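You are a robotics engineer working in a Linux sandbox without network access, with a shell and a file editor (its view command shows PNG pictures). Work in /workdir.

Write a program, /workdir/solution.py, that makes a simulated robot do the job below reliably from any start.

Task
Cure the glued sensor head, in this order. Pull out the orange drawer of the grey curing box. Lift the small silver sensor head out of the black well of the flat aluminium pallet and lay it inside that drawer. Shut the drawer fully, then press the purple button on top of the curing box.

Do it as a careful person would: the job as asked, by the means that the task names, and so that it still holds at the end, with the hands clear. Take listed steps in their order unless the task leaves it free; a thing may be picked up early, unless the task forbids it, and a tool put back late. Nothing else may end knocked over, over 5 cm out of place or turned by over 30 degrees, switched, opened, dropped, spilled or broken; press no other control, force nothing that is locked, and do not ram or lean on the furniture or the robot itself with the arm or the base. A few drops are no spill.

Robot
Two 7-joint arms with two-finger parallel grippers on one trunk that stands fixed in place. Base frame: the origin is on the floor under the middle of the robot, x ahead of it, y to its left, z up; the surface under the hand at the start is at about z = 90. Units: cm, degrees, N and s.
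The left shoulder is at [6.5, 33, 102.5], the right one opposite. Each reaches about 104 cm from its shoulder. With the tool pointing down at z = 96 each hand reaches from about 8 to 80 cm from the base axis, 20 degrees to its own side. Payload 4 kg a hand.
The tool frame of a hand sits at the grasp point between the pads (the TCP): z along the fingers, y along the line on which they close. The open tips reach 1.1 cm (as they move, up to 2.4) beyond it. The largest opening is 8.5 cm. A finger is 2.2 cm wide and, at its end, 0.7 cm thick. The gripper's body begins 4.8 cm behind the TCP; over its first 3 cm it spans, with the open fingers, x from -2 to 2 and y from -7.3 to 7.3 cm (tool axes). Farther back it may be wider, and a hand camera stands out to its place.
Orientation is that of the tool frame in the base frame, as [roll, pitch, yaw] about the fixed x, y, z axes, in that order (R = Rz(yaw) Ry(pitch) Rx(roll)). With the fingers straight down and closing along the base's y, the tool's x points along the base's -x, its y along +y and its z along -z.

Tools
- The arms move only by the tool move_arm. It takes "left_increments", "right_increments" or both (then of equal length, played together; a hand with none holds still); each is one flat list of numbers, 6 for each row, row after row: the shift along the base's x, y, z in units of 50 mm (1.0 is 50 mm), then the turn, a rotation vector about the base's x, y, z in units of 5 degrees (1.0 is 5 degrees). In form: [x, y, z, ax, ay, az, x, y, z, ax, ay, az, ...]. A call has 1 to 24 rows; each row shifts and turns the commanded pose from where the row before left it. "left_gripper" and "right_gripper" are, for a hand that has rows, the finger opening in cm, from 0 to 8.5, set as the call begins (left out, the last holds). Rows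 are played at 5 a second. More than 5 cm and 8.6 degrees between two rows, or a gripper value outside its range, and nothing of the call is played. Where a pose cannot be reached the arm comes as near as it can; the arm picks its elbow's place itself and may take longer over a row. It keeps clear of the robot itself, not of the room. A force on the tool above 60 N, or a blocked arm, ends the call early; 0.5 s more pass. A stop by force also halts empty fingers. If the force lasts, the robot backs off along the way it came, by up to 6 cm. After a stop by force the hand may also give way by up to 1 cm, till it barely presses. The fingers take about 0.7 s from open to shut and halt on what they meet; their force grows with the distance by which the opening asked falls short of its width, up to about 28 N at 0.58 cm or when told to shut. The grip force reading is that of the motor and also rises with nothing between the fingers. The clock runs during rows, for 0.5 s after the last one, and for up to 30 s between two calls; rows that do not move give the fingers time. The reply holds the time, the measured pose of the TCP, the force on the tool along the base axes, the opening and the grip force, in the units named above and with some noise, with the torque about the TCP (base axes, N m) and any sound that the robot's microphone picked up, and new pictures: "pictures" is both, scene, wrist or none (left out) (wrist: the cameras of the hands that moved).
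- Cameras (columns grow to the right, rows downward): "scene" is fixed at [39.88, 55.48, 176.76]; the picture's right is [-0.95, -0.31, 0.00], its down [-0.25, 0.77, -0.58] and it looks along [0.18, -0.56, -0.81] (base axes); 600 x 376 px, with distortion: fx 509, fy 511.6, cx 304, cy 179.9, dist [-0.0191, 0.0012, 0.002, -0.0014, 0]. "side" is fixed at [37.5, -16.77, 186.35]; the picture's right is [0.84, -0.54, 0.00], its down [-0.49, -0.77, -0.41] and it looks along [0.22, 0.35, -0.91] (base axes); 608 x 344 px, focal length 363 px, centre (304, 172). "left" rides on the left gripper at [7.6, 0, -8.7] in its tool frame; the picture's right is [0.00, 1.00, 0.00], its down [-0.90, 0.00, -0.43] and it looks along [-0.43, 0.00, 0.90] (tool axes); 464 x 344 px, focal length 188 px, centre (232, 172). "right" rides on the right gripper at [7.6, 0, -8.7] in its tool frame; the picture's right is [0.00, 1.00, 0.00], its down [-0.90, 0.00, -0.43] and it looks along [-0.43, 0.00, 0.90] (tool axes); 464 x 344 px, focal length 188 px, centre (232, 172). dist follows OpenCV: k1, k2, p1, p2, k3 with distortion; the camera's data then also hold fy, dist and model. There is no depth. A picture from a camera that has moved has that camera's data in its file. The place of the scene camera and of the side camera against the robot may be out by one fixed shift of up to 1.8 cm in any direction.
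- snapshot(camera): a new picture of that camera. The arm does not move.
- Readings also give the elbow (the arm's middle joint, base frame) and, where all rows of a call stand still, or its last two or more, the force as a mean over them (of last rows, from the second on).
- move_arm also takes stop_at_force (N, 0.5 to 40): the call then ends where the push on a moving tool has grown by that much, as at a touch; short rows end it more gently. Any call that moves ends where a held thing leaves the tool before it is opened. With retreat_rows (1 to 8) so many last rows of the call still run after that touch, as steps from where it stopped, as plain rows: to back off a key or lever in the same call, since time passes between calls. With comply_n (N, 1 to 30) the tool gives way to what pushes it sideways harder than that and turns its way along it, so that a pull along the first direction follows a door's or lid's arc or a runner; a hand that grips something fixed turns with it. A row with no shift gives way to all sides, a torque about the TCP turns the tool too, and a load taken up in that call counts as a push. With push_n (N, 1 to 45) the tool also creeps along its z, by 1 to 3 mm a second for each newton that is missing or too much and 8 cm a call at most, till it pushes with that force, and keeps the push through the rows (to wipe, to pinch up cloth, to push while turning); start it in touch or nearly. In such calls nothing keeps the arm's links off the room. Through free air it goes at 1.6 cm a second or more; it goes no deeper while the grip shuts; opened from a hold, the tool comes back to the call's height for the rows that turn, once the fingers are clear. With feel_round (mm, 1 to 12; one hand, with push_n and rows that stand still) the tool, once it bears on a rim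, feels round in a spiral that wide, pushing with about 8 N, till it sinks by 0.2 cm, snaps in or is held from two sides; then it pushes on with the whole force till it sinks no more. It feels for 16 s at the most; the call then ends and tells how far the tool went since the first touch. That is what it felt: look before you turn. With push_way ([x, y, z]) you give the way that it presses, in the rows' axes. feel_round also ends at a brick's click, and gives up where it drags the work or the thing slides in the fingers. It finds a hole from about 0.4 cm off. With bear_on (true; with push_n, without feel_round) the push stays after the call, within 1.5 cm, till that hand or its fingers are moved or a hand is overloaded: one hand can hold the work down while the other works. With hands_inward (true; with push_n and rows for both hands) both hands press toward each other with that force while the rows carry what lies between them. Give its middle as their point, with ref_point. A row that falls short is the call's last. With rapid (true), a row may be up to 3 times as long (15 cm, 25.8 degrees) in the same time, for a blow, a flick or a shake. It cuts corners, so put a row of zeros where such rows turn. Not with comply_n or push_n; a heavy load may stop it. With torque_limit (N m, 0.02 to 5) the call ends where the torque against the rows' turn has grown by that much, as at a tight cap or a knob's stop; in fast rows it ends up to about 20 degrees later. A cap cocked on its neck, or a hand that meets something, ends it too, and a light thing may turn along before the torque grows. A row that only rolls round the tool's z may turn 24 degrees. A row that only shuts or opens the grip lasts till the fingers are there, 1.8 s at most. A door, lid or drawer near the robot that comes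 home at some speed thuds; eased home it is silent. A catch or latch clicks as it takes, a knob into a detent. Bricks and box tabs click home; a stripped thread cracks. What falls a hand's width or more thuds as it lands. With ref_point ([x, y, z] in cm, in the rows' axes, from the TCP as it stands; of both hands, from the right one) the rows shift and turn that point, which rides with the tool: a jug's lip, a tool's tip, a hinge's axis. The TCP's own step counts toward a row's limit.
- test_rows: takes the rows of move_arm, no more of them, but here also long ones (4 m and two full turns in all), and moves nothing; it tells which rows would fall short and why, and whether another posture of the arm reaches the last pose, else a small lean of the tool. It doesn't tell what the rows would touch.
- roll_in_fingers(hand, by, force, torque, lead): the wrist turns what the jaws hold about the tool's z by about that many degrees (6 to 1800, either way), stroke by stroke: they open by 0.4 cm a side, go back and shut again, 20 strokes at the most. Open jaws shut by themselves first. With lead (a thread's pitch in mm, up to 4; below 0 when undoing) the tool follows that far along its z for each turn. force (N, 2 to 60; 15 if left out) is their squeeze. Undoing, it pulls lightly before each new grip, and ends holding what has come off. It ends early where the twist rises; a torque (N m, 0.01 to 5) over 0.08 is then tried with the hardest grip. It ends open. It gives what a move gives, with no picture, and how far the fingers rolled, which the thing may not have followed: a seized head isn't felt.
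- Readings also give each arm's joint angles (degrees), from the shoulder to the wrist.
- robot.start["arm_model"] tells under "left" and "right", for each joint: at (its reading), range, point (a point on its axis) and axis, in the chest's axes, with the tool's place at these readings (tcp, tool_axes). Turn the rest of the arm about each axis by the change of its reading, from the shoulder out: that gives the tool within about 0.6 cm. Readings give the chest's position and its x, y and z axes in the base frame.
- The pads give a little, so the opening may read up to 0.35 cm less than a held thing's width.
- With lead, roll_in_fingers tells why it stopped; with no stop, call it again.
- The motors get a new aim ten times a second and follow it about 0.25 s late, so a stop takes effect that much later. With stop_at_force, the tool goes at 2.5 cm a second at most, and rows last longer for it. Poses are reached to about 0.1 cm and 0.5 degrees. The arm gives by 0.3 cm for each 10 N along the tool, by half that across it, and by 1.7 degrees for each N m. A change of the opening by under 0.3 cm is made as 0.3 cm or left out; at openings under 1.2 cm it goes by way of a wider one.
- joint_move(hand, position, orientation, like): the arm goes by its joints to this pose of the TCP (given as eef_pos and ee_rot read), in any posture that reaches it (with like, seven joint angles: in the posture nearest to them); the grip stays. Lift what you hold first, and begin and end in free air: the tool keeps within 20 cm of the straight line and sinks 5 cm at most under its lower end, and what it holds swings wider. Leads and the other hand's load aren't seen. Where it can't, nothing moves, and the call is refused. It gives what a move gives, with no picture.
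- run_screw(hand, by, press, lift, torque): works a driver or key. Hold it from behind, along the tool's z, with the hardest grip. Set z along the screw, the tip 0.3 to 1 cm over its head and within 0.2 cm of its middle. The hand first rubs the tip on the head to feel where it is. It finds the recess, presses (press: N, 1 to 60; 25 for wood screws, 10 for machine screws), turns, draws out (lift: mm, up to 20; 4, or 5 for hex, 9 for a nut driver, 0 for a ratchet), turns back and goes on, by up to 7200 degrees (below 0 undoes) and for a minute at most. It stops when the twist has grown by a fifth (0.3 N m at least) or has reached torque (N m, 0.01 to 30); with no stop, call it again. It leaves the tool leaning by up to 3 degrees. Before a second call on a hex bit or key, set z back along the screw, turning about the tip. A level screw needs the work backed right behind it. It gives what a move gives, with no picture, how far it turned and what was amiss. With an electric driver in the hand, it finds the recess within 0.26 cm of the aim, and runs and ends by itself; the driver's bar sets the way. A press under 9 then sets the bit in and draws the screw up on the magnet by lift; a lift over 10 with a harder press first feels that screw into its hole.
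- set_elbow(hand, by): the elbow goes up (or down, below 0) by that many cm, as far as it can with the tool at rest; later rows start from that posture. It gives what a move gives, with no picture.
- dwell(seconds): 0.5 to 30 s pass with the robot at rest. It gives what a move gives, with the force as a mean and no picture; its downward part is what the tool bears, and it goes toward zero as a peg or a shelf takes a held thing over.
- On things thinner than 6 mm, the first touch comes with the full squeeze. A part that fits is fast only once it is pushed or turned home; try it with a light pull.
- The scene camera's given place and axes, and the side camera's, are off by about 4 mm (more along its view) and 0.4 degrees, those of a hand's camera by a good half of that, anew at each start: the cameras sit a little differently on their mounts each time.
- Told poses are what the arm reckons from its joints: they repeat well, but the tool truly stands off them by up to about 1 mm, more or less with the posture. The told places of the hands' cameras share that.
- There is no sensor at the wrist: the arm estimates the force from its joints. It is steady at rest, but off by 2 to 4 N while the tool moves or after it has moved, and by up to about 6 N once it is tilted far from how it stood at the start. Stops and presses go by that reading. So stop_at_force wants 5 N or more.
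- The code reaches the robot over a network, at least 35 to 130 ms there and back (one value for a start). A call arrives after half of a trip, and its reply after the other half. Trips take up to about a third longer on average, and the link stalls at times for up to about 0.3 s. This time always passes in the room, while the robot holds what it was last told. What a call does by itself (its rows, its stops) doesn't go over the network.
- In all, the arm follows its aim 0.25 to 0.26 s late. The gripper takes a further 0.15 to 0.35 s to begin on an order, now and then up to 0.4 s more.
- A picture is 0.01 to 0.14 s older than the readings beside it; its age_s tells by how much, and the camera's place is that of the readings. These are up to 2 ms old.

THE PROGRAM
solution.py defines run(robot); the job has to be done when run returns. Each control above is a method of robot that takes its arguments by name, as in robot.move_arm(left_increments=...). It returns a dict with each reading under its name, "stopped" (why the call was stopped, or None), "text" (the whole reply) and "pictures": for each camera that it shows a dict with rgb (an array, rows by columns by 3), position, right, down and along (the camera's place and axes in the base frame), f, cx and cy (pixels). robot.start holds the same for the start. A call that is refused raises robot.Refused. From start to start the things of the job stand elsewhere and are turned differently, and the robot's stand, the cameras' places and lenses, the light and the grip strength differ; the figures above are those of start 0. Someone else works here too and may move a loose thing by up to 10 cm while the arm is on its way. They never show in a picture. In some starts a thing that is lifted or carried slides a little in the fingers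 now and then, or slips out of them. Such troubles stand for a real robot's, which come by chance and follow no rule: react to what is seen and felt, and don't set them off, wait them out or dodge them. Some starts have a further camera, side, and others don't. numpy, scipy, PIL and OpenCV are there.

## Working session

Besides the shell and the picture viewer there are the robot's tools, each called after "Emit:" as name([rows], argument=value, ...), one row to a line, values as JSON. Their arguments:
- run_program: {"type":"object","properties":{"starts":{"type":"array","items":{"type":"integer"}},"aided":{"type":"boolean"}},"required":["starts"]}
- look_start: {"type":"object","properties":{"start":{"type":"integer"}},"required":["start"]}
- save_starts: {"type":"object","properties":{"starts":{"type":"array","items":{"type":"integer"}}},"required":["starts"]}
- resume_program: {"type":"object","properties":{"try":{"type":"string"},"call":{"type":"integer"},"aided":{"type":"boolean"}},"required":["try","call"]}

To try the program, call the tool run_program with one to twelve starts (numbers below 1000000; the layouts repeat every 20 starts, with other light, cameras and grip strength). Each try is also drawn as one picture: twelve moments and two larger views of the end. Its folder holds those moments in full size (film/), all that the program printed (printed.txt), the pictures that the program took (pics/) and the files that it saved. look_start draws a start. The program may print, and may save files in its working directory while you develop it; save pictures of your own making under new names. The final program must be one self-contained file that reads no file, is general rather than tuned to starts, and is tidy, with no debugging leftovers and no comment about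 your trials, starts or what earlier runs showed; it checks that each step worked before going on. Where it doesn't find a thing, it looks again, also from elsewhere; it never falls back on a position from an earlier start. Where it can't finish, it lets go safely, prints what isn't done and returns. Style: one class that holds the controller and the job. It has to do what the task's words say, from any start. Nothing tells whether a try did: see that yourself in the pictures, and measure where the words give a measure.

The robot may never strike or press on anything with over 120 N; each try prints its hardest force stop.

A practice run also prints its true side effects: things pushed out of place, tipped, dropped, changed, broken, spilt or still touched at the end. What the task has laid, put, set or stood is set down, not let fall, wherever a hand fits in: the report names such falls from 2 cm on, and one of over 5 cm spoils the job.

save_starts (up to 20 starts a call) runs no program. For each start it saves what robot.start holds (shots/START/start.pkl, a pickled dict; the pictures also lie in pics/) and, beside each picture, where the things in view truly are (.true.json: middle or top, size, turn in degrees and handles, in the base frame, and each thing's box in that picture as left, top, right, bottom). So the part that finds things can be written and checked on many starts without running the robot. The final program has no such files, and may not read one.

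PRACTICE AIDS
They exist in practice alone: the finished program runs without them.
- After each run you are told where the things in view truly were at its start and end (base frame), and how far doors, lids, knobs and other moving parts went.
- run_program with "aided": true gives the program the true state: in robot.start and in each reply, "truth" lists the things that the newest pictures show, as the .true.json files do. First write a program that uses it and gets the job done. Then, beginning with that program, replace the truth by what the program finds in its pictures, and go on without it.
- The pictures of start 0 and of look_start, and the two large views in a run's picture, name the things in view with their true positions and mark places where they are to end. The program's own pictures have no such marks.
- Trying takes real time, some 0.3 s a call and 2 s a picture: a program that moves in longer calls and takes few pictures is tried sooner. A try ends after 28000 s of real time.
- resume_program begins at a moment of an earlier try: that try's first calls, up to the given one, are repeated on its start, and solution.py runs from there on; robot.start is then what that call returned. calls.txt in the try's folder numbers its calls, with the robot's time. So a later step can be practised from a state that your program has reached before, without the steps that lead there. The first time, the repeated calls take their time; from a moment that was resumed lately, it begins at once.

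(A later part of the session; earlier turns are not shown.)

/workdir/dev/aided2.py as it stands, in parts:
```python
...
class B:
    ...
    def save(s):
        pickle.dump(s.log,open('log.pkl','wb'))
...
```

View /tmp/a.png

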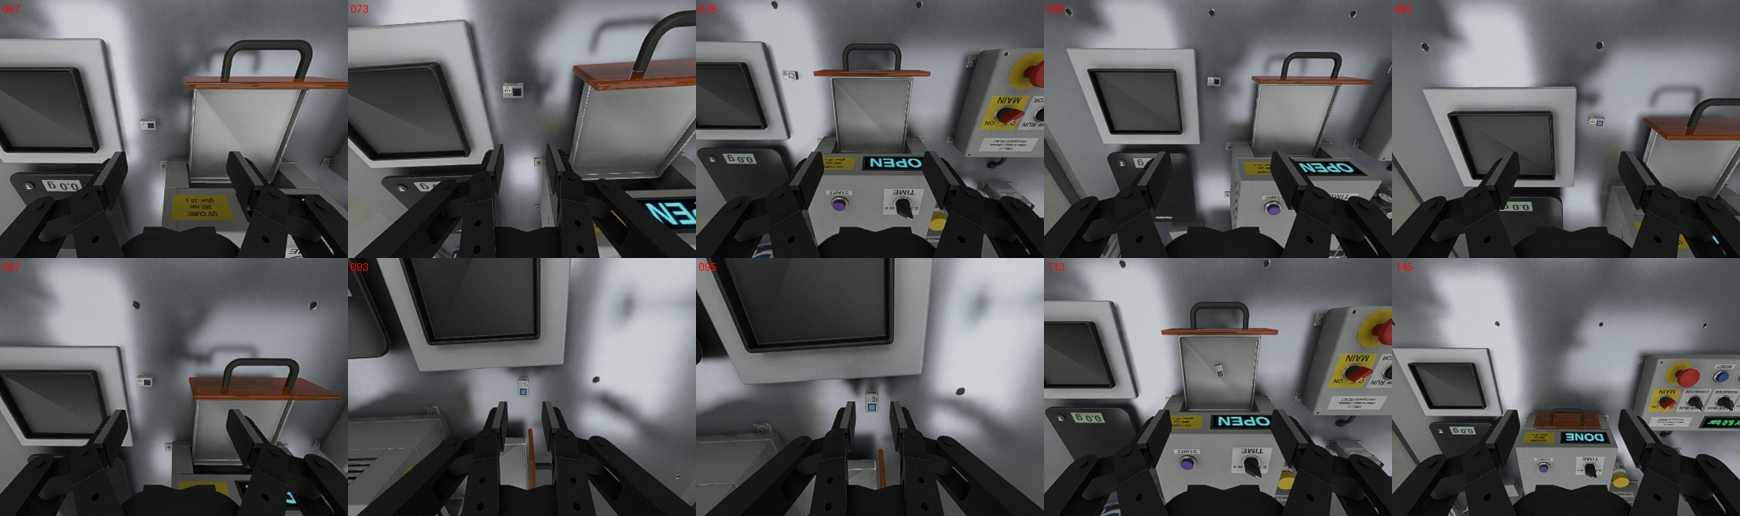

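Emit:
run_program(starts=[5001,27316,48205,61944,130522,247013,385770,512349,690118,873607])

```text
start 5001: the program ran to its end; ended at 136 s after 77 calls; force stops 0; side effects: none; picture: runs/018_start5001/film.png
truly, at the start (base frame, cm): curing drawer middle [71.0, 28.5, 92.7], slid to 0.0 (shut 0.0, open 11.5); sensor head middle [43.7, 3.0, 92.1], turned -90.0 degrees; purple start button middle [72.0, 24.0, 101.5], slid to -0.0 (shut 0.0, open 0.3); conveyor pallet middle [43.7, 3.0, 91.2], turned -90.0 degrees
truly, at the end (base frame, cm): curing drawer middle [71.0, 28.5, 92.7], slid to 0.0 (shut 0.0, open 11.5); sensor head middle [72.8, 28.6, 92.6], turned -94.0 degrees; purple start button middle [72.0, 24.0, 101.5], slid to -0.0 (shut 0.0, open 0.3); cure time dial middle [72.0, 33.0, 101.9], turned to 0.0 degrees (shut 0.0, open 110.0); red emergency stop button middle [54.8, 49.5, 96.5], slid to 0.0 (shut 0.0, open 0.6); main switch middle [60.7, 48.5, 95.4], turned to 90.0 degrees (shut 0.0, open 90.0); lid middle [71.7, 44.0, 94.5], turned -91.0 degrees; sample jar middle [71.7, 44.0, 92.4], turned -91.0 degrees; conveyor switch middle [60.7, 54.5, 95.4], turned to 0.0 degrees (shut 0.0, open 70.0); blue reset button middle [55.3, 57.5, 95.0], slid to -0.0 (shut 0.0, open 0.3); conveyor pallet middle [43.7, 3.0, 91.2], turned -90.0 degrees; transfer switch middle [60.7, 60.5, 95.4], turned to 0.0 degrees (shut 0.0, open 70.0); black camera button middle [55.3, 62.5, 95.0], slid to -0.0 (shut 0.0, open 0.3); top right drawer middle [42.8, 18.2, 74.8], slid to 0.0 (shut 0.0, open 36.0); bench scale tare button middle [71.4, -3.5, 91.9], slid to -0.0 (shut 0.0, open 0.2); glue dose dial middle [60.7, 66.5, 95.4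], turned to 55.0 degrees (shut 0.0, open 110.0)
truly, parts that move: curing drawer slides from 0 (shut) to 115 (open) mm: 0 at the start, 0 to 115 on the way, 0 at the end; purple start button slides from 0 (shut) to 3 (open) mm: -0 at the start, -0 to 3 on the way, -0 at the end; cure time dial turns from 0 (shut) to 110 (open) degrees: 0 at the start, 0 to 0 on the way, 0 at the end; red emergency stop button slides from 0 (shut) to 6 (open) mm: 0 at the start, 0 to 0 on the way, 0 at the end; main switch turns from 0 (shut) to 90 (open) degrees: 90 at the start, 90 to 90 on the way, 90 at the end; conveyor switch turns from 0 (shut) to 70 (open) degrees: 0 at the start, 0 to 0 on the way, 0 at the end; blue reset button slides from 0 (shut) to 3 (open) mm: -0 at the start, -0 to -0 on the way, -0 at the end; transfer switch turns from 0 (shut) to 70 (open) degrees: 0 at the start, 0 to 0 on the way, 0 at the end
Done: the sensor head is in the shut drawer and the cure was started.

start 27316: the program ran to its end; ended at 155 s after 96 calls; force stops 0; side effects: none; picture: runs/018_start27316/film.png
truly, at the start (base frame, cm): curing drawer middle [76.0, 13.5, 92.7], slid to 0.0 (shut 0.0, open 11.5); sensor head middle [63.6, -12.0, 92.1], turned -90.0 degrees; purple start button middle [77.0, 9.0, 101.5], slid to -0.0 (shut 0.0, open 0.3); red emergency stop button middle [59.8, 34.5, 96.5], slid to 0.0 (shut 0.0, open 0.6); conveyor pallet middle [63.6, -12.0, 91.2], turned -90.0 degrees
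truly, at the end (base frame, cm): curing drawer middle [76.0, 13.5, 92.7], slid to 0.0 (shut 0.0, open 11.5); sensor head middle [77.5, 13.5, 92.6], turned -87.0 degrees; purple start button middle [77.0, 9.0, 101.5], slid to -0.0 (shut 0.0, open 0.3); cure time dial middle [77.0, 18.0, 101.9], turned to 0.0 degrees (shut 0.0, open 110.0); red emergency stop button middle [59.8, 34.5, 96.5], slid to 0.0 (shut 0.0, open 0.6); main switch middle [65.7, 33.5, 95.4], turned to 90.0 degrees (shut 0.0, open 90.0); conveyor switch middle [65.7, 39.5, 95.4], turned to 0.0 degrees (shut 0.0, open 70.0); conveyor pallet middle [63.6, -12.0, 91.2], turned -90.0 degrees; blue reset button middle [60.3, 42.5, 95.0], slid to -0.0 (shut 0.0, open 0.3); transfer switch middle [65.7, 45.5, 95.4], turned to 0.0 degrees (shut 0.0, open 70.0); top right drawer middle [47.7, 3.2, 74.8], slid to 0.0 (shut 0.0, open 36.0); lid middle [91.6, 29.0, 94.5], turned -91.0 degrees; sample jar middle [91.6, 29.0, 92.4], turned -91.0 degrees; bench scale tare button middle [76.4, -18.5, 91.9], slid to -0.0 (shut 0.0, open 0.2); glue dose dial middle [65.7, 51.5, 95.4], turned to 55.0 degrees (shut 0.0, open 110.0); bench scale middle [85.0, -13.0, 90.9], turned -90.0 degrees
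truly, parts that move: curing drawer slides from 0 (shut) to 115 (open) mm: 0 at the start, 0 to 115 on the way, 0 at the end; purple start button slides from 0 (shut) to 3 (open) mm: -0 at the start, -0 to 3 on the way, -0 at the end; red emergency stop button slides from 0 (shut) to 6 (open) mm: 0 at the start, 0 to 0 on the way, 0 at the end; cure time dial turns from 0 (shut) to 110 (open) degrees: 0 at the start, 0 to 0 on the way, 0 at the end; main switch turns from 0 (shut) to 90 (open) degrees: 90 at the start, 90 to 90 on the way, 90 at the end; conveyor switch turns from 0 (shut) to 70 (open) degrees: 0 at the start, 0 to 0 on the way, 0 at the end; blue reset button slides from 0 (shut) to 3 (open) mm: -0 at the start, -0 to -0 on the way, -0 at the end; transfer switch turns from 0 (shut) to 70 (open) degrees: 0 at the start, 0 to 0 on the way, 0 at the end
Done: the sensor head is in the shut drawer and the cure was started.

start 48205: the program ran to its end; ended at 145 s after 88 calls; force stops 0; side effects: none; picture: runs/018_start48205/film.png
truly, at the start (base frame, cm): curing drawer middle [71.0, 8.5, 92.7], slid to 0.0 (shut 0.0, open 11.5); sensor head middle [52.6, -17.0, 92.1], turned -90.0 degrees; purple start button middle [72.0, 4.0, 101.5], slid to -0.0 (shut 0.0, open 0.3); conveyor pallet middle [52.6, -17.0, 91.2], turned -90.0 degrees; red emergency stop button middle [54.8, 29.5, 96.5], slid to 0.0 (shut 0.0, open 0.6); blue reset button middle [55.3, 37.5, 95.0], slid to -0.0 (shut 0.0, open 0.3); main switch middle [60.7, 28.5, 95.4], turned to 90.0 degrees (shut 0.0, open 90.0)
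truly, at the end (base frame, cm): curing drawer middle [71.0, 8.5, 92.7], slid to 0.0 (shut 0.0, open 11.5); sensor head middle [72.7, 8.4, 92.6], turned -99.0 degrees; purple start button middle [72.0, 4.0, 101.5], slid to -0.0 (shut 0.0, open 0.3); cure time dial middle [72.0, 13.0, 101.9], turned to 0.0 degrees (shut 0.0, open 110.0); red emergency stop button middle [54.8, 29.5, 96.5], slid to 0.0 (shut 0.0, open 0.6); main switch middle [60.7, 28.5, 95.4], turned to 90.0 degrees (shut 0.0, open 90.0); conveyor switch middle [60.7, 34.5, 95.4], turned to 0.0 degrees (shut 0.0, open 70.0); conveyor pallet middle [52.6, -17.0, 91.2], turned -90.0 degrees; blue reset button middle [55.3, 37.5, 95.0], slid to -0.0 (shut 0.0, open 0.3); lid middle [80.6, 24.0, 94.5], turned -91.0 degrees; transfer switch middle [60.7, 40.5, 95.4], turned to 0.0 degrees (shut 0.0, open 70.0); sample jar middle [80.6, 24.0, 92.4], turned -91.0 degrees; black camera button middle [55.3, 42.5, 95.0], slid to -0.0 (shut 0.0, open 0.3); top right drawer middle [42.7, -1.8, 74.8], slid to 0.0 (shut 0.0, open 36.0); bench scale tare button middle [71.4, -23.5, 91.9], slid to -0.0 (shut 0.0, open 0.2); bench scale middle [80.0, -18.0, 90.9], turned -90.0 degrees
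truly, parts that move: curing drawer slides from 0 (shut) to 115 (open) mm: 0 at the start, 0 to 115 on the way, 0 at the end; purple start button slides from 0 (shut) to 3 (open) mm: -0 at the start, -0 to 3 on the way, -0 at the end; red emergency stop button slides from 0 (shut) to 6 (open) mm: 0 at the start, 0 to 0 on the way, 0 at the end; blue reset button slides from 0 (shut) to 3 (open) mm: -0 at the start, -0 to -0 on the way, -0 at the end; main switch turns from 0 (shut) to 90 (open) degrees: 90 at the start, 90 to 90 on the way, 90 at the end; cure time dial turns from 0 (shut) to 110 (open) degrees: 0 at the start, 0 to 0 on the way, 0 at the end; conveyor switch turns from 0 (shut) to 70 (open) degrees: 0 at the start, 0 to 0 on the way, 0 at the end; transfer switch turns from 0 (shut) to 70 (open) degrees: 0 at the start, 0 to 0 on the way, 0 at the end
Done: the sensor head is in the shut drawer and the cure was started.

start 61944: the program ran to its end; ended at 127 s after 77 calls; force stops 0; side effects: none; picture: runs/018_start61944/film.png
truly, at the start (base frame, cm): curing drawer middle [71.0, 8.5, 92.7], slid to 0.0 (shut 0.0, open 11.5); sensor head middle [44.4, -17.0, 92.1], turned -90.0 degrees; purple start button middle [72.0, 4.0, 101.5], slid to -0.0 (shut 0.0, open 0.3); red emergency stop button middle [54.8, 29.5, 96.5], slid to 0.0 (shut 0.0, open 0.6); conveyor pallet middle [44.4, -17.0, 91.2], turned -90.0 degrees; main switch middle [60.7, 28.5, 95.4], turned to 90.0 degrees (shut 0.0, open 90.0); blue reset button middle [55.3, 37.5, 95.0], slid to -0.0 (shut 0.0, open 0.3); conveyor switch middle [60.7, 34.5, 95.4], turned to 0.0 degrees (shut 0.0, open 70.0); cure time dial middle [72.0, 13.0, 101.9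], turned to 0.0 degrees (shut 0.0, open 110.0)
truly, at the end (base frame, cm): curing drawer middle [71.0, 8.5, 92.7], slid to 0.01 (shut 0.0, open 11.5); sensor head middle [72.6, 8.4, 92.6], turned -90.0 degrees; purple start button middle [72.0, 4.0, 101.5], slid to -0.0 (shut 0.0, open 0.3); cure time dial middle [72.0, 13.0, 101.9], turned to 0.0 degrees (shut 0.0, open 110.0); red emergency stop button middle [54.8, 29.5, 96.5], slid to 0.0 (shut 0.0, open 0.6); main switch middle [60.7, 28.5, 95.4], turned to 90.0 degrees (shut 0.0, open 90.0); lid middle [72.4, 24.0, 94.5], turned -91.0 degrees; sample jar middle [72.4, 24.0, 92.4], turned -91.0 degrees; conveyor switch middle [60.7, 34.5, 95.4], turned to 0.0 degrees (shut 0.0, open 70.0); blue reset button middle [55.3, 37.5, 95.0], slid to -0.0 (shut 0.0, open 0.3); conveyor pallet middle [44.4, -17.0, 91.2], turned -90.0 degrees; transfer switch middle [60.7, 40.5, 95.4], turned to 0.0 degrees (shut 0.0, open 70.0); black camera button middle [55.3, 42.5, 95.0], slid to -0.0 (shut 0.0, open 0.3); top right drawer middle [42.7, -1.8, 74.8], slid to 0.0 (shut 0.0, open 36.0); bench scale tare button middle [71.4, -23.5, 91.9], slid to -0.0 (shut 0.0, open 0.2); glue dose dial middle [60.7, 46.5, 95.4], turned to 55.0 degrees (shut 0.0, open 110.0)
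truly, parts that move: curing drawer slides from 0 (shut) to 115 (open) mm: 0 at the start, 0 to 115 on the way, 0.1 at the end; purple start button slides from 0 (shut) to 3 (open) mm: -0 at the start, -0 to 3 on the way, -0 at the end; red emergency stop button slides from 0 (shut) to 6 (open) mm: 0 at the start, 0 to 0 on the way, 0 at the end; main switch turns from 0 (shut) to 90 (open) degrees: 90 at the start, 90 to 90 on the way, 90 at the end; blue reset button slides from 0 (shut) to 3 (open) mm: -0 at the start, -0 to -0 on the way, -0 at the end; conveyor switch turns from 0 (shut) to 70 (open) degrees: 0 at the start, 0 to 0 on the way, 0 at the end; cure time dial turns from 0 (shut) to 110 (open) degrees: 0 at the start, 0 to 0 on the way, 0 at the end; transfer switch turns from 0 (shut) to 70 (open) degrees: 0 at the start, 0 to 0 on the way, 0 at the end
Done: the sensor head is in the shut drawer and the cure was started.

start 130522: the program ran to its end; ended at 137 s after 77 calls; force stops 0; side effects: none; picture: runs/018_start130522/film.png
truly, at the start (base frame, cm): curing drawer middle [66.0, 23.5, 92.7], slid to 0.0 (shut 0.0, open 11.5); sensor head middle [45.0, -5.5, 92.1], turned -90.0 degrees; purple start button middle [67.0, 19.0, 101.5], slid to -0.0 (shut 0.0, open 0.3); conveyor pallet middle [45.0, -5.5, 91.2], turned -90.0 degrees; red emergency stop button middle [49.8, 44.5, 96.5], slid to 0.0 (shut 0.0, open 0.6); main switch middle [55.7, 43.5, 95.4], turned to 90.0 degrees (shut 0.0, open 90.0); blue reset button middle [50.3, 52.5, 95.0], slid to -0.0 (shut 0.0, open 0.3); conveyor switch middle [55.7, 49.5, 95.4], turned to 0.0 degrees (shut 0.0, open 70.0); cure time dial middle [67.0, 28.0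, 101.9], turned to 0.0 degrees (shut 0.0, open 110.0); black camera button middle [50.3, 57.5, 95.0], slid to -0.0 (shut 0.0, open 0.3); bench scale tare button middle [66.4, -8.5, 91.9], slid to -0.0 (shut 0.0, open 0.2)
truly, at the end (base frame, cm): curing drawer middle [66.0, 23.5, 92.7], slid to 0.0 (shut 0.0, open 11.5); sensor head middle [67.7, 23.3, 92.6], turned -93.0 degrees; purple start button middle [67.0, 19.0, 101.5], slid to -0.0 (shut 0.0, open 0.3); cure time dial middle [67.0, 28.0, 101.9], turned to 0.0 degrees (shut 0.0, open 110.0); red emergency stop button middle [49.8, 44.5, 96.5], slid to 0.0 (shut 0.0, open 0.6); main switch middle [55.7, 43.5, 95.4], turned to 90.0 degrees (shut 0.0, open 90.0); conveyor switch middle [55.7, 49.5, 95.4], turned to 0.0 degrees (shut 0.0, open 70.0); lid middle [73.0, 35.7, 94.5], turned -91.0 degrees; blue reset button middle [50.3, 52.5, 95.0], slid to -0.0 (shut 0.0, open 0.3); sample jar middle [73.0, 35.7, 92.4], turned -91.0 degrees; conveyor pallet middle [45.0, -5.5, 91.2], turned -90.0 degrees; transfer switch middle [55.7, 55.5, 95.4], turned to 0.0 degrees (shut 0.0, open 70.0); black camera button middle [50.3, 57.5, 95.0], slid to -0.0 (shut 0.0, open 0.3); top right drawer middle [37.8, 13.2, 74.8], slid to 0.0 (shut 0.0, open 36.0); bench scale tare button middle [66.4, -8.5, 91.9], slid to -0.0 (shut 0.0, open 0.2); glue dose dial middle [55.7, 61.5, 95.4], turned to 55.0 degrees (shut 0.0, open 110.0)
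truly, parts that move: curing drawer slides from 0 (shut) to 115 (open) mm: 0 at the start, 0 to 115 on the way, 0 at the end; purple start button slides from 0 (shut) to 3 (open) mm: -0 at the start, -0 to 3 on the way, -0 at the end; red emergency stop button slides from 0 (shut) to 6 (open) mm: 0 at the start, 0 to 0 on the way, 0 at the end; main switch turns from 0 (shut) to 90 (open) degrees: 90 at the start, 90 to 90 on the way, 90 at the end; blue reset button slides from 0 (shut) to 3 (open) mm: -0 at the start, -0 to -0 on the way, -0 at the end; conveyor switch turns from 0 (shut) to 70 (open) degrees: 0 at the start, 0 to 0 on the way, 0 at the end; cure time dial turns from 0 (shut) to 110 (open) degrees: 0 at the start, 0 to 0 on the way, 0 at the end; black camera button slides from 0 (shut) to 3 (open) mm: -0 at the start, -0 to -0 on the way, -0 at the end
Done: the sensor head is in the shut drawer and the cure was started.

start 247013: the program ran to its end; ended at 145 s after 90 calls; force stops 0; side effects: none; picture: runs/018_start247013/film.png
truly, at the start (base frame, cm): curing drawer middle [66.0, 13.5, 92.7], slid to 0.0 (shut 0.0, open 11.5); sensor head middle [52.6, -12.0, 92.1], turned -90.0 degrees; purple start button middle [67.0, 9.0, 101.5], slid to -0.0 (shut 0.0, open 0.3); conveyor pallet middle [52.6, -12.0, 91.2], turned -90.0 degrees; red emergency stop button middle [49.8, 34.5, 96.5], slid to 0.0 (shut 0.0, open 0.6); main switch middle [55.7, 33.5, 95.4], turned to 90.0 degrees (shut 0.0, open 90.0); cure time dial middle [67.0, 18.0, 101.9], turned to 0.0 degrees (shut 0.0, open 110.0); blue reset button middle [50.3, 42.5, 95.0], slid to -0.0 (shut 0.0, open 0.3); conveyor switch middle [55.7, 39.5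, 95.4], turned to 0.0 degrees (shut 0.0, open 70.0)
truly, at the end (base frame, cm): curing drawer middle [66.0, 13.5, 92.7], slid to 0.0 (shut 0.0, open 11.5); sensor head middle [67.8, 13.5, 92.6], turned -90.0 degrees; purple start button middle [67.0, 9.0, 101.5], slid to -0.0 (shut 0.0, open 0.3); cure time dial middle [67.0, 18.0, 101.9], turned to 0.0 degrees (shut 0.0, open 110.0); red emergency stop button middle [49.8, 34.5, 96.5], slid to 0.0 (shut 0.0, open 0.6); main switch middle [55.7, 33.5, 95.4], turned to 90.0 degrees (shut 0.0, open 90.0); conveyor switch middle [55.7, 39.5, 95.4], turned to 0.0 degrees (shut 0.0, open 70.0); conveyor pallet middle [52.6, -12.0, 91.2], turned -90.0 degrees; blue reset button middle [50.3, 42.5, 95.0], slid to -0.0 (shut 0.0, open 0.3); transfer switch middle [55.7, 45.5, 95.4], turned to 0.0 degrees (shut 0.0, open 70.0); black camera button middle [50.3, 47.5, 95.0], slid to -0.0 (shut 0.0, open 0.3); top right drawer middle [37.7, 3.2, 74.8], slid to 0.0 (shut 0.0, open 36.0); lid middle [80.6, 29.0, 94.5], turned -91.0 degrees; sample jar middle [80.6, 29.0, 92.4], turned -91.0 degrees; bench scale tare button middle [66.4, -18.5, 91.9], slid to -0.0 (shut 0.0, open 0.2); glue dose dial middle [55.7, 51.5, 95.4], turned to 55.0 degrees (shut 0.0, open 110.0)
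truly, parts that move: curing drawer slides from 0 (shut) to 115 (open) mm: 0 at the start, 0 to 115 on the way, 0 at the end; purple start button slides from 0 (shut) to 3 (open) mm: -0 at the start, -0 to 3 on the way, -0 at the end; red emergency stop button slides from 0 (shut) to 6 (open) mm: 0 at the start, 0 to 0 on the way, 0 at the end; main switch turns from 0 (shut) to 90 (open) degrees: 90 at the start, 90 to 90 on the way, 90 at the end; cure time dial turns from 0 (shut) to 110 (open) degrees: 0 at the start, 0 to 0 on the way, 0 at the end; blue reset button slides from 0 (shut) to 3 (open) mm: -0 at the start, -0 to -0 on the way, -0 at the end; conveyor switch turns from 0 (shut) to 70 (open) degrees: 0 at the start, 0 to 0 on the way, 0 at the end; transfer switch turns from 0 (shut) to 70 (open) degrees: 0 at the start, 0 to 0 on the way, 0 at the end
Done: the sensor head is in the shut drawer and the cure was started.

start 385770: the program ran to its end; ended at 147 s after 89 calls; force stops 0; side effects: none; picture: runs/018_start385770/film.png
truly, at the start (base frame, cm): curing drawer middle [66.0, 13.5, 92.7], slid to 0.0 (shut 0.0, open 11.5); sensor head middle [38.9, -12.0, 92.1], turned -90.0 degrees; purple start button middle [67.0, 9.0, 101.5], slid to -0.0 (shut 0.0, open 0.3); conveyor pallet middle [38.9, -12.0, 91.2], turned -90.0 degrees; red emergency stop button middle [49.8, 34.5, 96.5], slid to 0.0 (shut 0.0, open 0.6); main switch middle [55.7, 33.5, 95.4], turned to 90.0 degrees (shut 0.0, open 90.0); blue reset button middle [50.3, 42.5, 95.0], slid to -0.0 (shut 0.0, open 0.3); conveyor switch middle [55.7, 39.5, 95.4], turned to 0.0 degrees (shut 0.0, open 70.0); cure time dial middle [67.0, 18.0,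 101.9], turned to 0.0 degrees (shut 0.0, open 110.0); black camera button middle [50.3, 47.5, 95.0], slid to -0.0 (shut 0.0, open 0.3)
truly, at the end (base frame, cm): curing drawer middle [66.0, 13.5, 92.7], slid to -0.0 (shut 0.0, open 11.5); sensor head middle [67.2, 13.6, 92.6], turned -15.0 degrees; purple start button middle [67.0, 9.0, 101.5], slid to -0.0 (shut 0.0, open 0.3); cure time dial middle [67.0, 18.0, 101.9], turned to 0.0 degrees (shut 0.0, open 110.0); red emergency stop button middle [49.8, 34.5, 96.5], slid to 0.0 (shut 0.0, open 0.6); main switch middle [55.7, 33.5, 95.4], turned to 90.0 degrees (shut 0.0, open 90.0); lid middle [66.9, 29.0, 94.5], turned -91.0 degrees; sample jar middle [66.9, 29.0, 92.4], turned -91.0 degrees; conveyor switch middle [55.7, 39.5, 95.4], turned to 0.0 degrees (shut 0.0, open 70.0); blue reset button middle [50.3, 42.5, 95.0], slid to -0.0 (shut 0.0, open 0.3); conveyor pallet middle [38.9, -12.0, 91.2], turned -90.0 degrees; transfer switch middle [55.7, 45.5, 95.4], turned to 0.0 degrees (shut 0.0, open 70.0); top right drawer middle [37.7, 3.2, 74.8], slid to 0.0 (shut 0.0, open 36.0); bench scale tare button middle [66.4, -18.5, 91.9], slid to -0.0 (shut 0.0, open 0.2); bench scale middle [75.0, -13.0, 90.9], turned -90.0 degrees; blue air lever middle [76.0, 45.0, 97.8], turned to 90.0 degrees (shut 0.0, open 90.0)
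truly, parts that move: curing drawer slides from 0 (shut) to 115 (open) mm: 0 at the start, 0 to 115 on the way, -0 at the end; purple start button slides from 0 (shut) to 3 (open) mm: -0 at the start, -0 to 3 on the way, -0 at the end; red emergency stop button slides from 0 (shut) to 6 (open) mm: 0 at the start, 0 to 0 on the way, 0 at the end; main switch turns from 0 (shut) to 90 (open) degrees: 90 at the start, 90 to 90 on the way, 90 at the end; blue reset button slides from 0 (shut) to 3 (open) mm: -0 at the start, -0 to -0 on the way, -0 at the end; conveyor switch turns from 0 (shut) to 70 (open) degrees: 0 at the start, 0 to 0 on the way, 0 at the end; cure time dial turns from 0 (shut) to 110 (open) degrees: 0 at the start, 0 to 0 on the way, 0 at the end; black camera button slides from 0 (shut) to 3 (open) mm: -0 at the start, -0 to -0 on the way, -0 at the end
Done: the sensor head is in the shut drawer and the cure was started.

start 512349: the program ran to its end; ended at 132 s after 77 calls; force stops 0; side effects: none; picture: runs/018_start512349/film.png
truly, at the start (base frame, cm): curing drawer middle [66.0, 13.5, 92.7], slid to 0.0 (shut 0.0, open 11.5); sensor head middle [51.1, -12.0, 92.1], turned -90.0 degrees; purple start button middle [67.0, 9.0, 101.5], slid to -0.0 (shut 0.0, open 0.3); red emergency stop button middle [49.8, 34.5, 96.5], slid to 0.0 (shut 0.0, open 0.6); conveyor pallet middle [51.1, -12.0, 91.2], turned -90.0 degrees; cure time dial middle [67.0, 18.0, 101.9], turned to 0.0 degrees (shut 0.0, open 110.0); main switch middle [55.7, 33.5, 95.4], turned to 90.0 degrees (shut 0.0, open 90.0); blue reset button middle [50.3, 42.5, 95.0], slid to -0.0 (shut 0.0, open 0.3); conveyor switch middle [55.7,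 39.5, 95.4], turned to 0.0 degrees (shut 0.0, open 70.0)
truly, at the end (base frame, cm): curing drawer middle [66.0, 13.5, 92.7], slid to 0.0 (shut 0.0, open 11.5); sensor head middle [67.6, 13.5, 92.6], turned -92.0 degrees; purple start button middle [67.0, 9.0, 101.5], slid to -0.0 (shut 0.0, open 0.3); cure time dial middle [67.0, 18.0, 101.9], turned to 0.0 degrees (shut 0.0, open 110.0); red emergency stop button middle [49.8, 34.5, 96.5], slid to 0.0 (shut 0.0, open 0.6); main switch middle [55.7, 33.5, 95.4], turned to 90.0 degrees (shut 0.0, open 90.0); conveyor switch middle [55.7, 39.5, 95.4], turned to 0.0 degrees (shut 0.0, open 70.0); conveyor pallet middle [51.1, -12.0, 91.2], turned -90.0 degrees; blue reset button middle [50.3, 42.5, 95.0], slid to -0.0 (shut 0.0, open 0.3); transfer switch middle [55.7, 45.5, 95.4], turned to 0.0 degrees (shut 0.0, open 70.0); lid middle [79.1, 29.0, 94.5], turned -91.0 degrees; top right drawer middle [37.7, 3.2, 74.8], slid to 0.0 (shut 0.0, open 36.0); sample jar middle [79.1, 29.0, 92.4], turned -91.0 degrees; bench scale tare button middle [66.4, -18.5, 91.9], slid to -0.0 (shut 0.0, open 0.2); glue dose dial middle [55.7, 51.5, 95.4], turned to 55.0 degrees (shut 0.0, open 110.0); bench scale middle [75.0, -13.0, 90.9], turned -90.0 degrees
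truly, parts that move: curing drawer slides from 0 (shut) to 115 (open) mm: 0 at the start, 0 to 115 on the way, 0 at the end; purple start button slides from 0 (shut) to 3 (open) mm: -0 at the start, -0 to 3 on the way, -0 at the end; red emergency stop button slides from 0 (shut) to 6 (open) mm: 0 at the start, 0 to 0 on the way, 0 at the end; cure time dial turns from 0 (shut) to 110 (open) degrees: 0 at the start, 0 to 0 on the way, 0 at the end; main switch turns from 0 (shut) to 90 (open) degrees: 90 at the start, 90 to 90 on the way, 90 at the end; blue reset button slides from 0 (shut) to 3 (open) mm: -0 at the start, -0 to -0 on the way, -0 at the end; conveyor switch turns from 0 (shut) to 70 (open) degrees: 0 at the start, 0 to 0 on the way, 0 at the end; transfer switch turns from 0 (shut) to 70 (open) degrees: 0 at the start, 0 to 0 on the way, 0 at the end
Done: the sensor head is in the shut drawer and the cure was started.

start 690118: the program ran to its end; ended at 140 s after 77 calls; force stops 0; side effects: none; picture: runs/018_start690118/film.png
truly, at the start (base frame, cm): curing drawer middle [66.0, 23.5, 92.7], slid to 0.0 (shut 0.0, open 11.5); sensor head middle [49.5, -2.0, 92.1], turned -90.0 degrees; purple start button middle [67.0, 19.0, 101.5], slid to -0.0 (shut 0.0, open 0.3); conveyor pallet middle [49.5, -2.0, 91.2], turned -90.0 degrees; red emergency stop button middle [49.8, 44.5, 96.5], slid to 0.0 (shut 0.0, open 0.6); bench scale tare button middle [66.4, -8.5, 91.9], slid to -0.0 (shut 0.0, open 0.2)
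truly, at the end (base frame, cm): curing drawer middle [66.0, 23.5, 92.7], slid to 0.0 (shut 0.0, open 11.5); sensor head middle [67.7, 23.5, 92.6], turned -90.0 degrees; purple start button middle [67.0, 19.0, 101.5], slid to -0.0 (shut 0.0, open 0.3); cure time dial middle [67.0, 28.0, 101.9], turned to 0.0 degrees (shut 0.0, open 110.0); red emergency stop button middle [49.8, 44.5, 96.5], slid to 0.0 (shut 0.0, open 0.6); main switch middle [55.7, 43.5, 95.4], turned to 90.0 degrees (shut 0.0, open 90.0); conveyor switch middle [55.7, 49.5, 95.4], turned to 0.0 degrees (shut 0.0, open 70.0); conveyor pallet middle [49.5, -2.0, 91.2], turned -90.0 degrees; blue reset button middle [50.3, 52.5, 95.0], slid to -0.0 (shut 0.0, open 0.3); transfer switch middle [55.7, 55.5, 95.4], turned to 0.0 degrees (shut 0.0, open 70.0); lid middle [77.5, 39.0, 94.5], turned -91.0 degrees; black camera button middle [50.3, 57.5, 95.0], slid to -0.0 (shut 0.0, open 0.3); sample jar middle [77.5, 39.0, 92.4], turned -91.0 degrees; top right drawer middle [37.7, 13.2, 74.8], slid to 0.0 (shut 0.0, open 36.0); bench scale tare button middle [66.4, -8.5, 91.9], slid to -0.0 (shut 0.0, open 0.2); glue dose dial middle [55.7, 61.5, 95.4], turned to 55.0 degrees (shut 0.0, open 110.0)
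truly, parts that move: curing drawer slides from 0 (shut) to 115 (open) mm: 0 at the start, 0 to 115 on the way, 0 at the end; purple start button slides from 0 (shut) to 3 (open) mm: -0 at the start, -0 to 3 on the way, -0 at the end; red emergency stop button slides from 0 (shut) to 6 (open) mm: 0 at the start, 0 to 0 on the way, 0 at the end; bench scale tare button slides from 0 (shut) to 2 (open) mm: -0 at the start, -0 to -0 on the way, -0 at the end; cure time dial turns from 0 (shut) to 110 (open) degrees: 0 at the start, 0 to 0 on the way, 0 at the end; main switch turns from 0 (shut) to 90 (open) degrees: 90 at the start, 90 to 90 on the way, 90 at the end; conveyor switch turns from 0 (shut) to 70 (open) degrees: 0 at the start, 0 to 0 on the way, 0 at the end; blue reset button slides from 0 (shut) to 3 (open) mm: -0 at the start, -0 to -0 on the way, -0 at the end
Done: the sensor head is in the shut drawer and the cure was started.

start 873607: the program ran to its end; ended at 137 s after 77 calls; force stops 0; side effects: none; picture: runs/018_start873607/film.png
truly, at the start (base frame, cm): curing drawer middle [66.0, 23.5, 92.7], slid to 0.0 (shut 0.0, open 11.5); sensor head middle [54.2, -2.0, 92.1], turned -90.0 degrees; purple start button middle [67.0, 19.0, 101.5], slid to -0.0 (shut 0.0, open 0.3); conveyor pallet middle [54.2, -2.0, 91.2], turned -90.0 degrees; red emergency stop button middle [49.8, 44.5, 96.5], slid to 0.0 (shut 0.0, open 0.6); bench scale tare button middle [66.4, -8.5, 91.9], slid to -0.0 (shut 0.0, open 0.2)
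truly, at the end (base frame, cm): curing drawer middle [66.0, 23.5, 92.7], slid to 0.0 (shut 0.0, open 11.5); sensor head middle [67.5, 23.5, 92.6], turned -90.0 degrees; purple start button middle [67.0, 19.0, 101.5], slid to -0.0 (shut 0.0, open 0.3); cure time dial middle [67.0, 28.0, 101.9], turned to 0.0 degrees (shut 0.0, open 110.0); red emergency stop button middle [49.8, 44.5, 96.5], slid to 0.0 (shut 0.0, open 0.6); main switch middle [55.7, 43.5, 95.4], turned to 90.0 degrees (shut 0.0, open 90.0); conveyor switch middle [55.7, 49.5, 95.4], turned to 0.0 degrees (shut 0.0, open 70.0); conveyor pallet middle [54.2, -2.0, 91.2], turned -90.0 degrees; blue reset button middle [50.3, 52.5, 95.0], slid to -0.0 (shut 0.0, open 0.3); transfer switch middle [55.7, 55.5, 95.4], turned to 0.0 degrees (shut 0.0, open 70.0); top right drawer middle [37.7, 13.2, 74.8], slid to 0.0 (shut 0.0, open 36.0); lid middle [82.2, 39.0, 94.5], turned -91.0 degrees; bench scale tare button middle [66.4, -8.5, 91.9], slid to -0.0 (shut 0.0, open 0.2); sample jar middle [82.2, 39.0, 92.4], turned -91.0 degrees; bench scale middle [75.0, -3.0, 90.9], turned -90.0 degrees; blue air lever middle [76.0, 55.0, 97.8], turned to 90.0 degrees (shut 0.0, open 90.0)
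truly, parts that move: curing drawer slides from 0 (shut) to 115 (open) mm: 0 at the start, 0 to 115 on the way, 0 at the end; purple start button slides from 0 (shut) to 3 (open) mm: -0 at the start, -0 to 3 on the way, -0 at the end; red emergency stop button slides from 0 (shut) to 6 (open) mm: 0 at the start, 0 to 0 on the way, 0 at the end; bench scale tare button slides from 0 (shut) to 2 (open) mm: -0 at the start, -0 to -0 on the way, -0 at the end; cure time dial turns from 0 (shut) to 110 (open) degrees: 0 at the start, 0 to 0 on the way, 0 at the end; main switch turns from 0 (shut) to 90 (open) degrees: 90 at the start, 90 to 90 on the way, 90 at the end; conveyor switch turns from 0 (shut) to 70 (open) degrees: 0 at the start, 0 to 0 on the way, 0 at the end; blue reset button slides from 0 (shut) to 3 (open) mm: -0 at the start, -0 to -0 on the way, -0 at the end
Done: the sensor head is in the shut drawer and the cure was started.
```

```bash
cd /workdir; python3 - <<'E'
import glob,os
from PIL import Image, ImageDraw
runs=['018_start27316','018_start48205','018_start247013','018_start385770']; n=8
W=Image.new('RGB',(232*n,172*len(runs)))
for r,d in enumerate(runs):
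    for k,f in enumerate(sorted(glob.glob(f'runs/{d}/pics/*_left.png'))[8:8+n]):
        im=Image.open(f).convert('RGB').crop((87,60,377,275)).resize((232,172))
        ImageDraw.Draw(im).text((3,3),d[9:]+':'+os.path.basename(f)[:3],fill=(255,0,0)); W.paste(im,(232*k,172*r))
W.save('/tmp/a.png')
ds=sorted(glob.glob('runs/01[678]_*')); W=Image.new('RGB',(150*10,120*3))
for k,d in enumerate(ds):
    im=Image.open(sorted(glob.glob(d+'/pics/*_left.png'))[-1]).convert('RGB').crop((157,185,307,305)).rotate(180)
    ImageDraw.Draw(im).text((3,3),d[14:],fill=(255,0,0)); W.paste(im,(150*(k%10),120*(k//10)))
W.save('/tmp/b.png')
E
md5sum solution.py dev/main.py runs/01[678]_*/solution.py | awk '{print $1}' | uniq -c
```

```text
     32 efc6982c4455c1bef42ea3202fe7a18d
```

View /tmp/a.png

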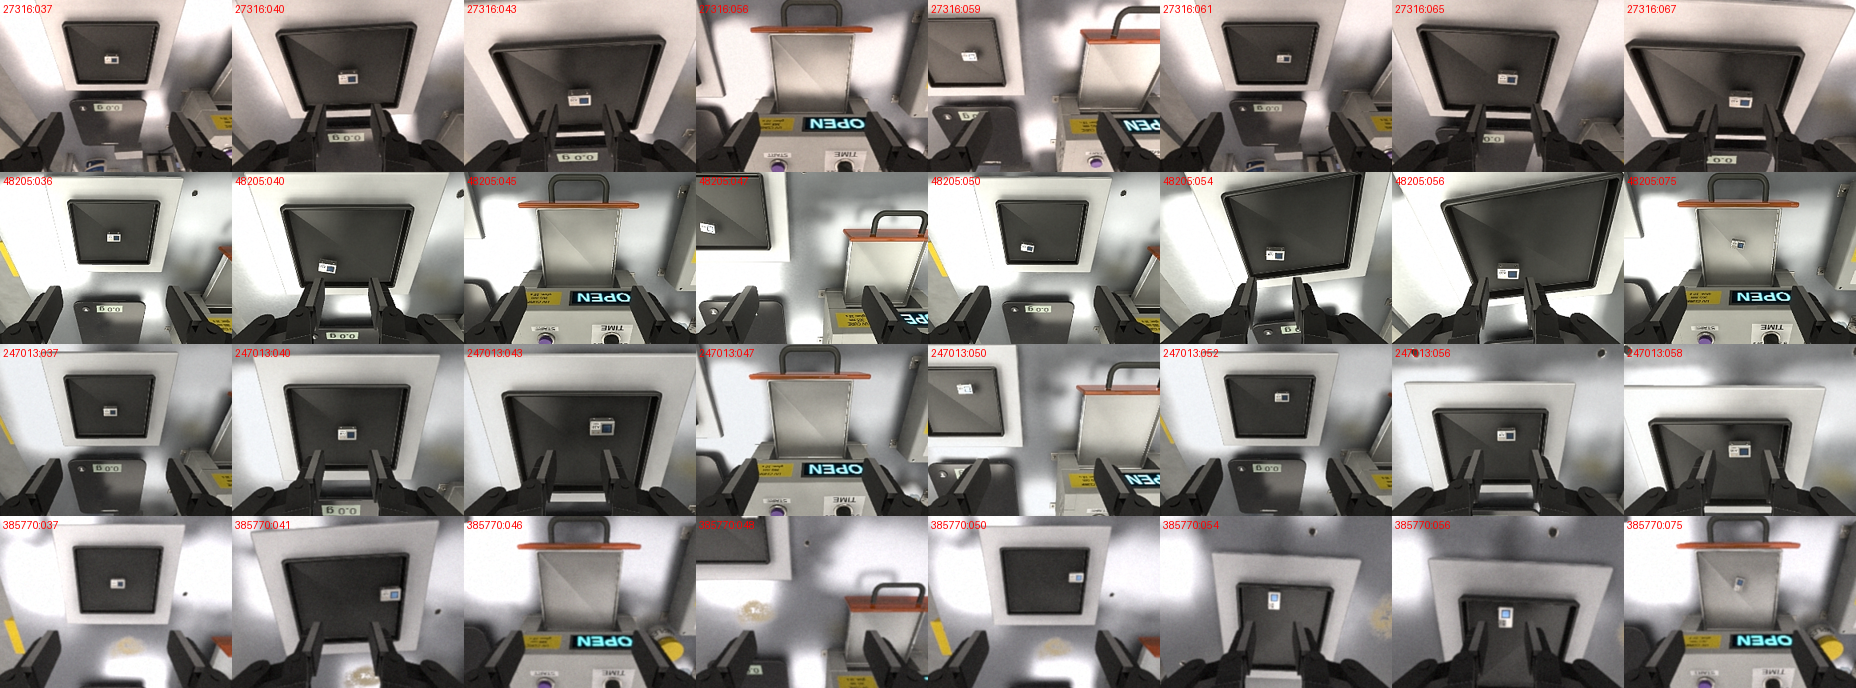

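View /tmp/b.png

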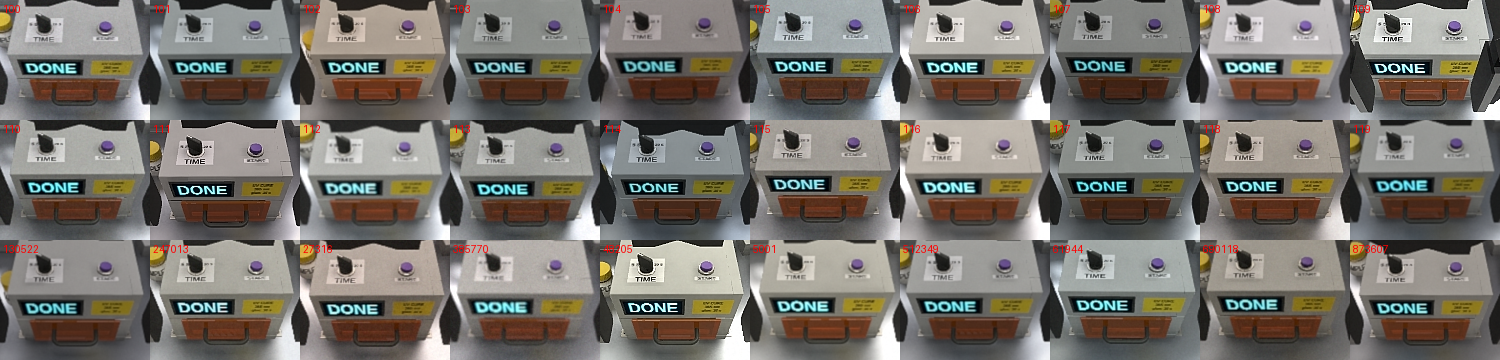

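```bash
cd /workdir; for d in 018_start27316 016_start104; do echo $d; sed -n 34,47p runs/$d/calls.txt | awk '{printf "%s:%.1f(%s) ", $1, $2-p, substr($4,1,4); p=$2}'; echo; done; cmp solution.py dev/main.py && echo same
```

```text
018_start27316
34:51.7(move) 35:0.1(snap) 36:0.8(move) 37:1.4(move) 38:3.1(move) 39:0.9(move) 40:2.2(move) 41:1.7(move) 42:1.5(move) 43:2.0(move) 44:1.1(move) 45:1.8(move) 46:0.1(snap) 47:1.6(move) 
016_start104
34:51.8(move) 35:0.2(snap) 36:0.9(move) 37:1.4(move) 38:3.2(move) 39:0.8(move) 40:2.2(move) 41:1.0(move) 42:3.1(move) 43:1.2(move) 44:1.2(move) 45:1.5(move) 46:0.1(snap) 47:1.7(move) 
same
```

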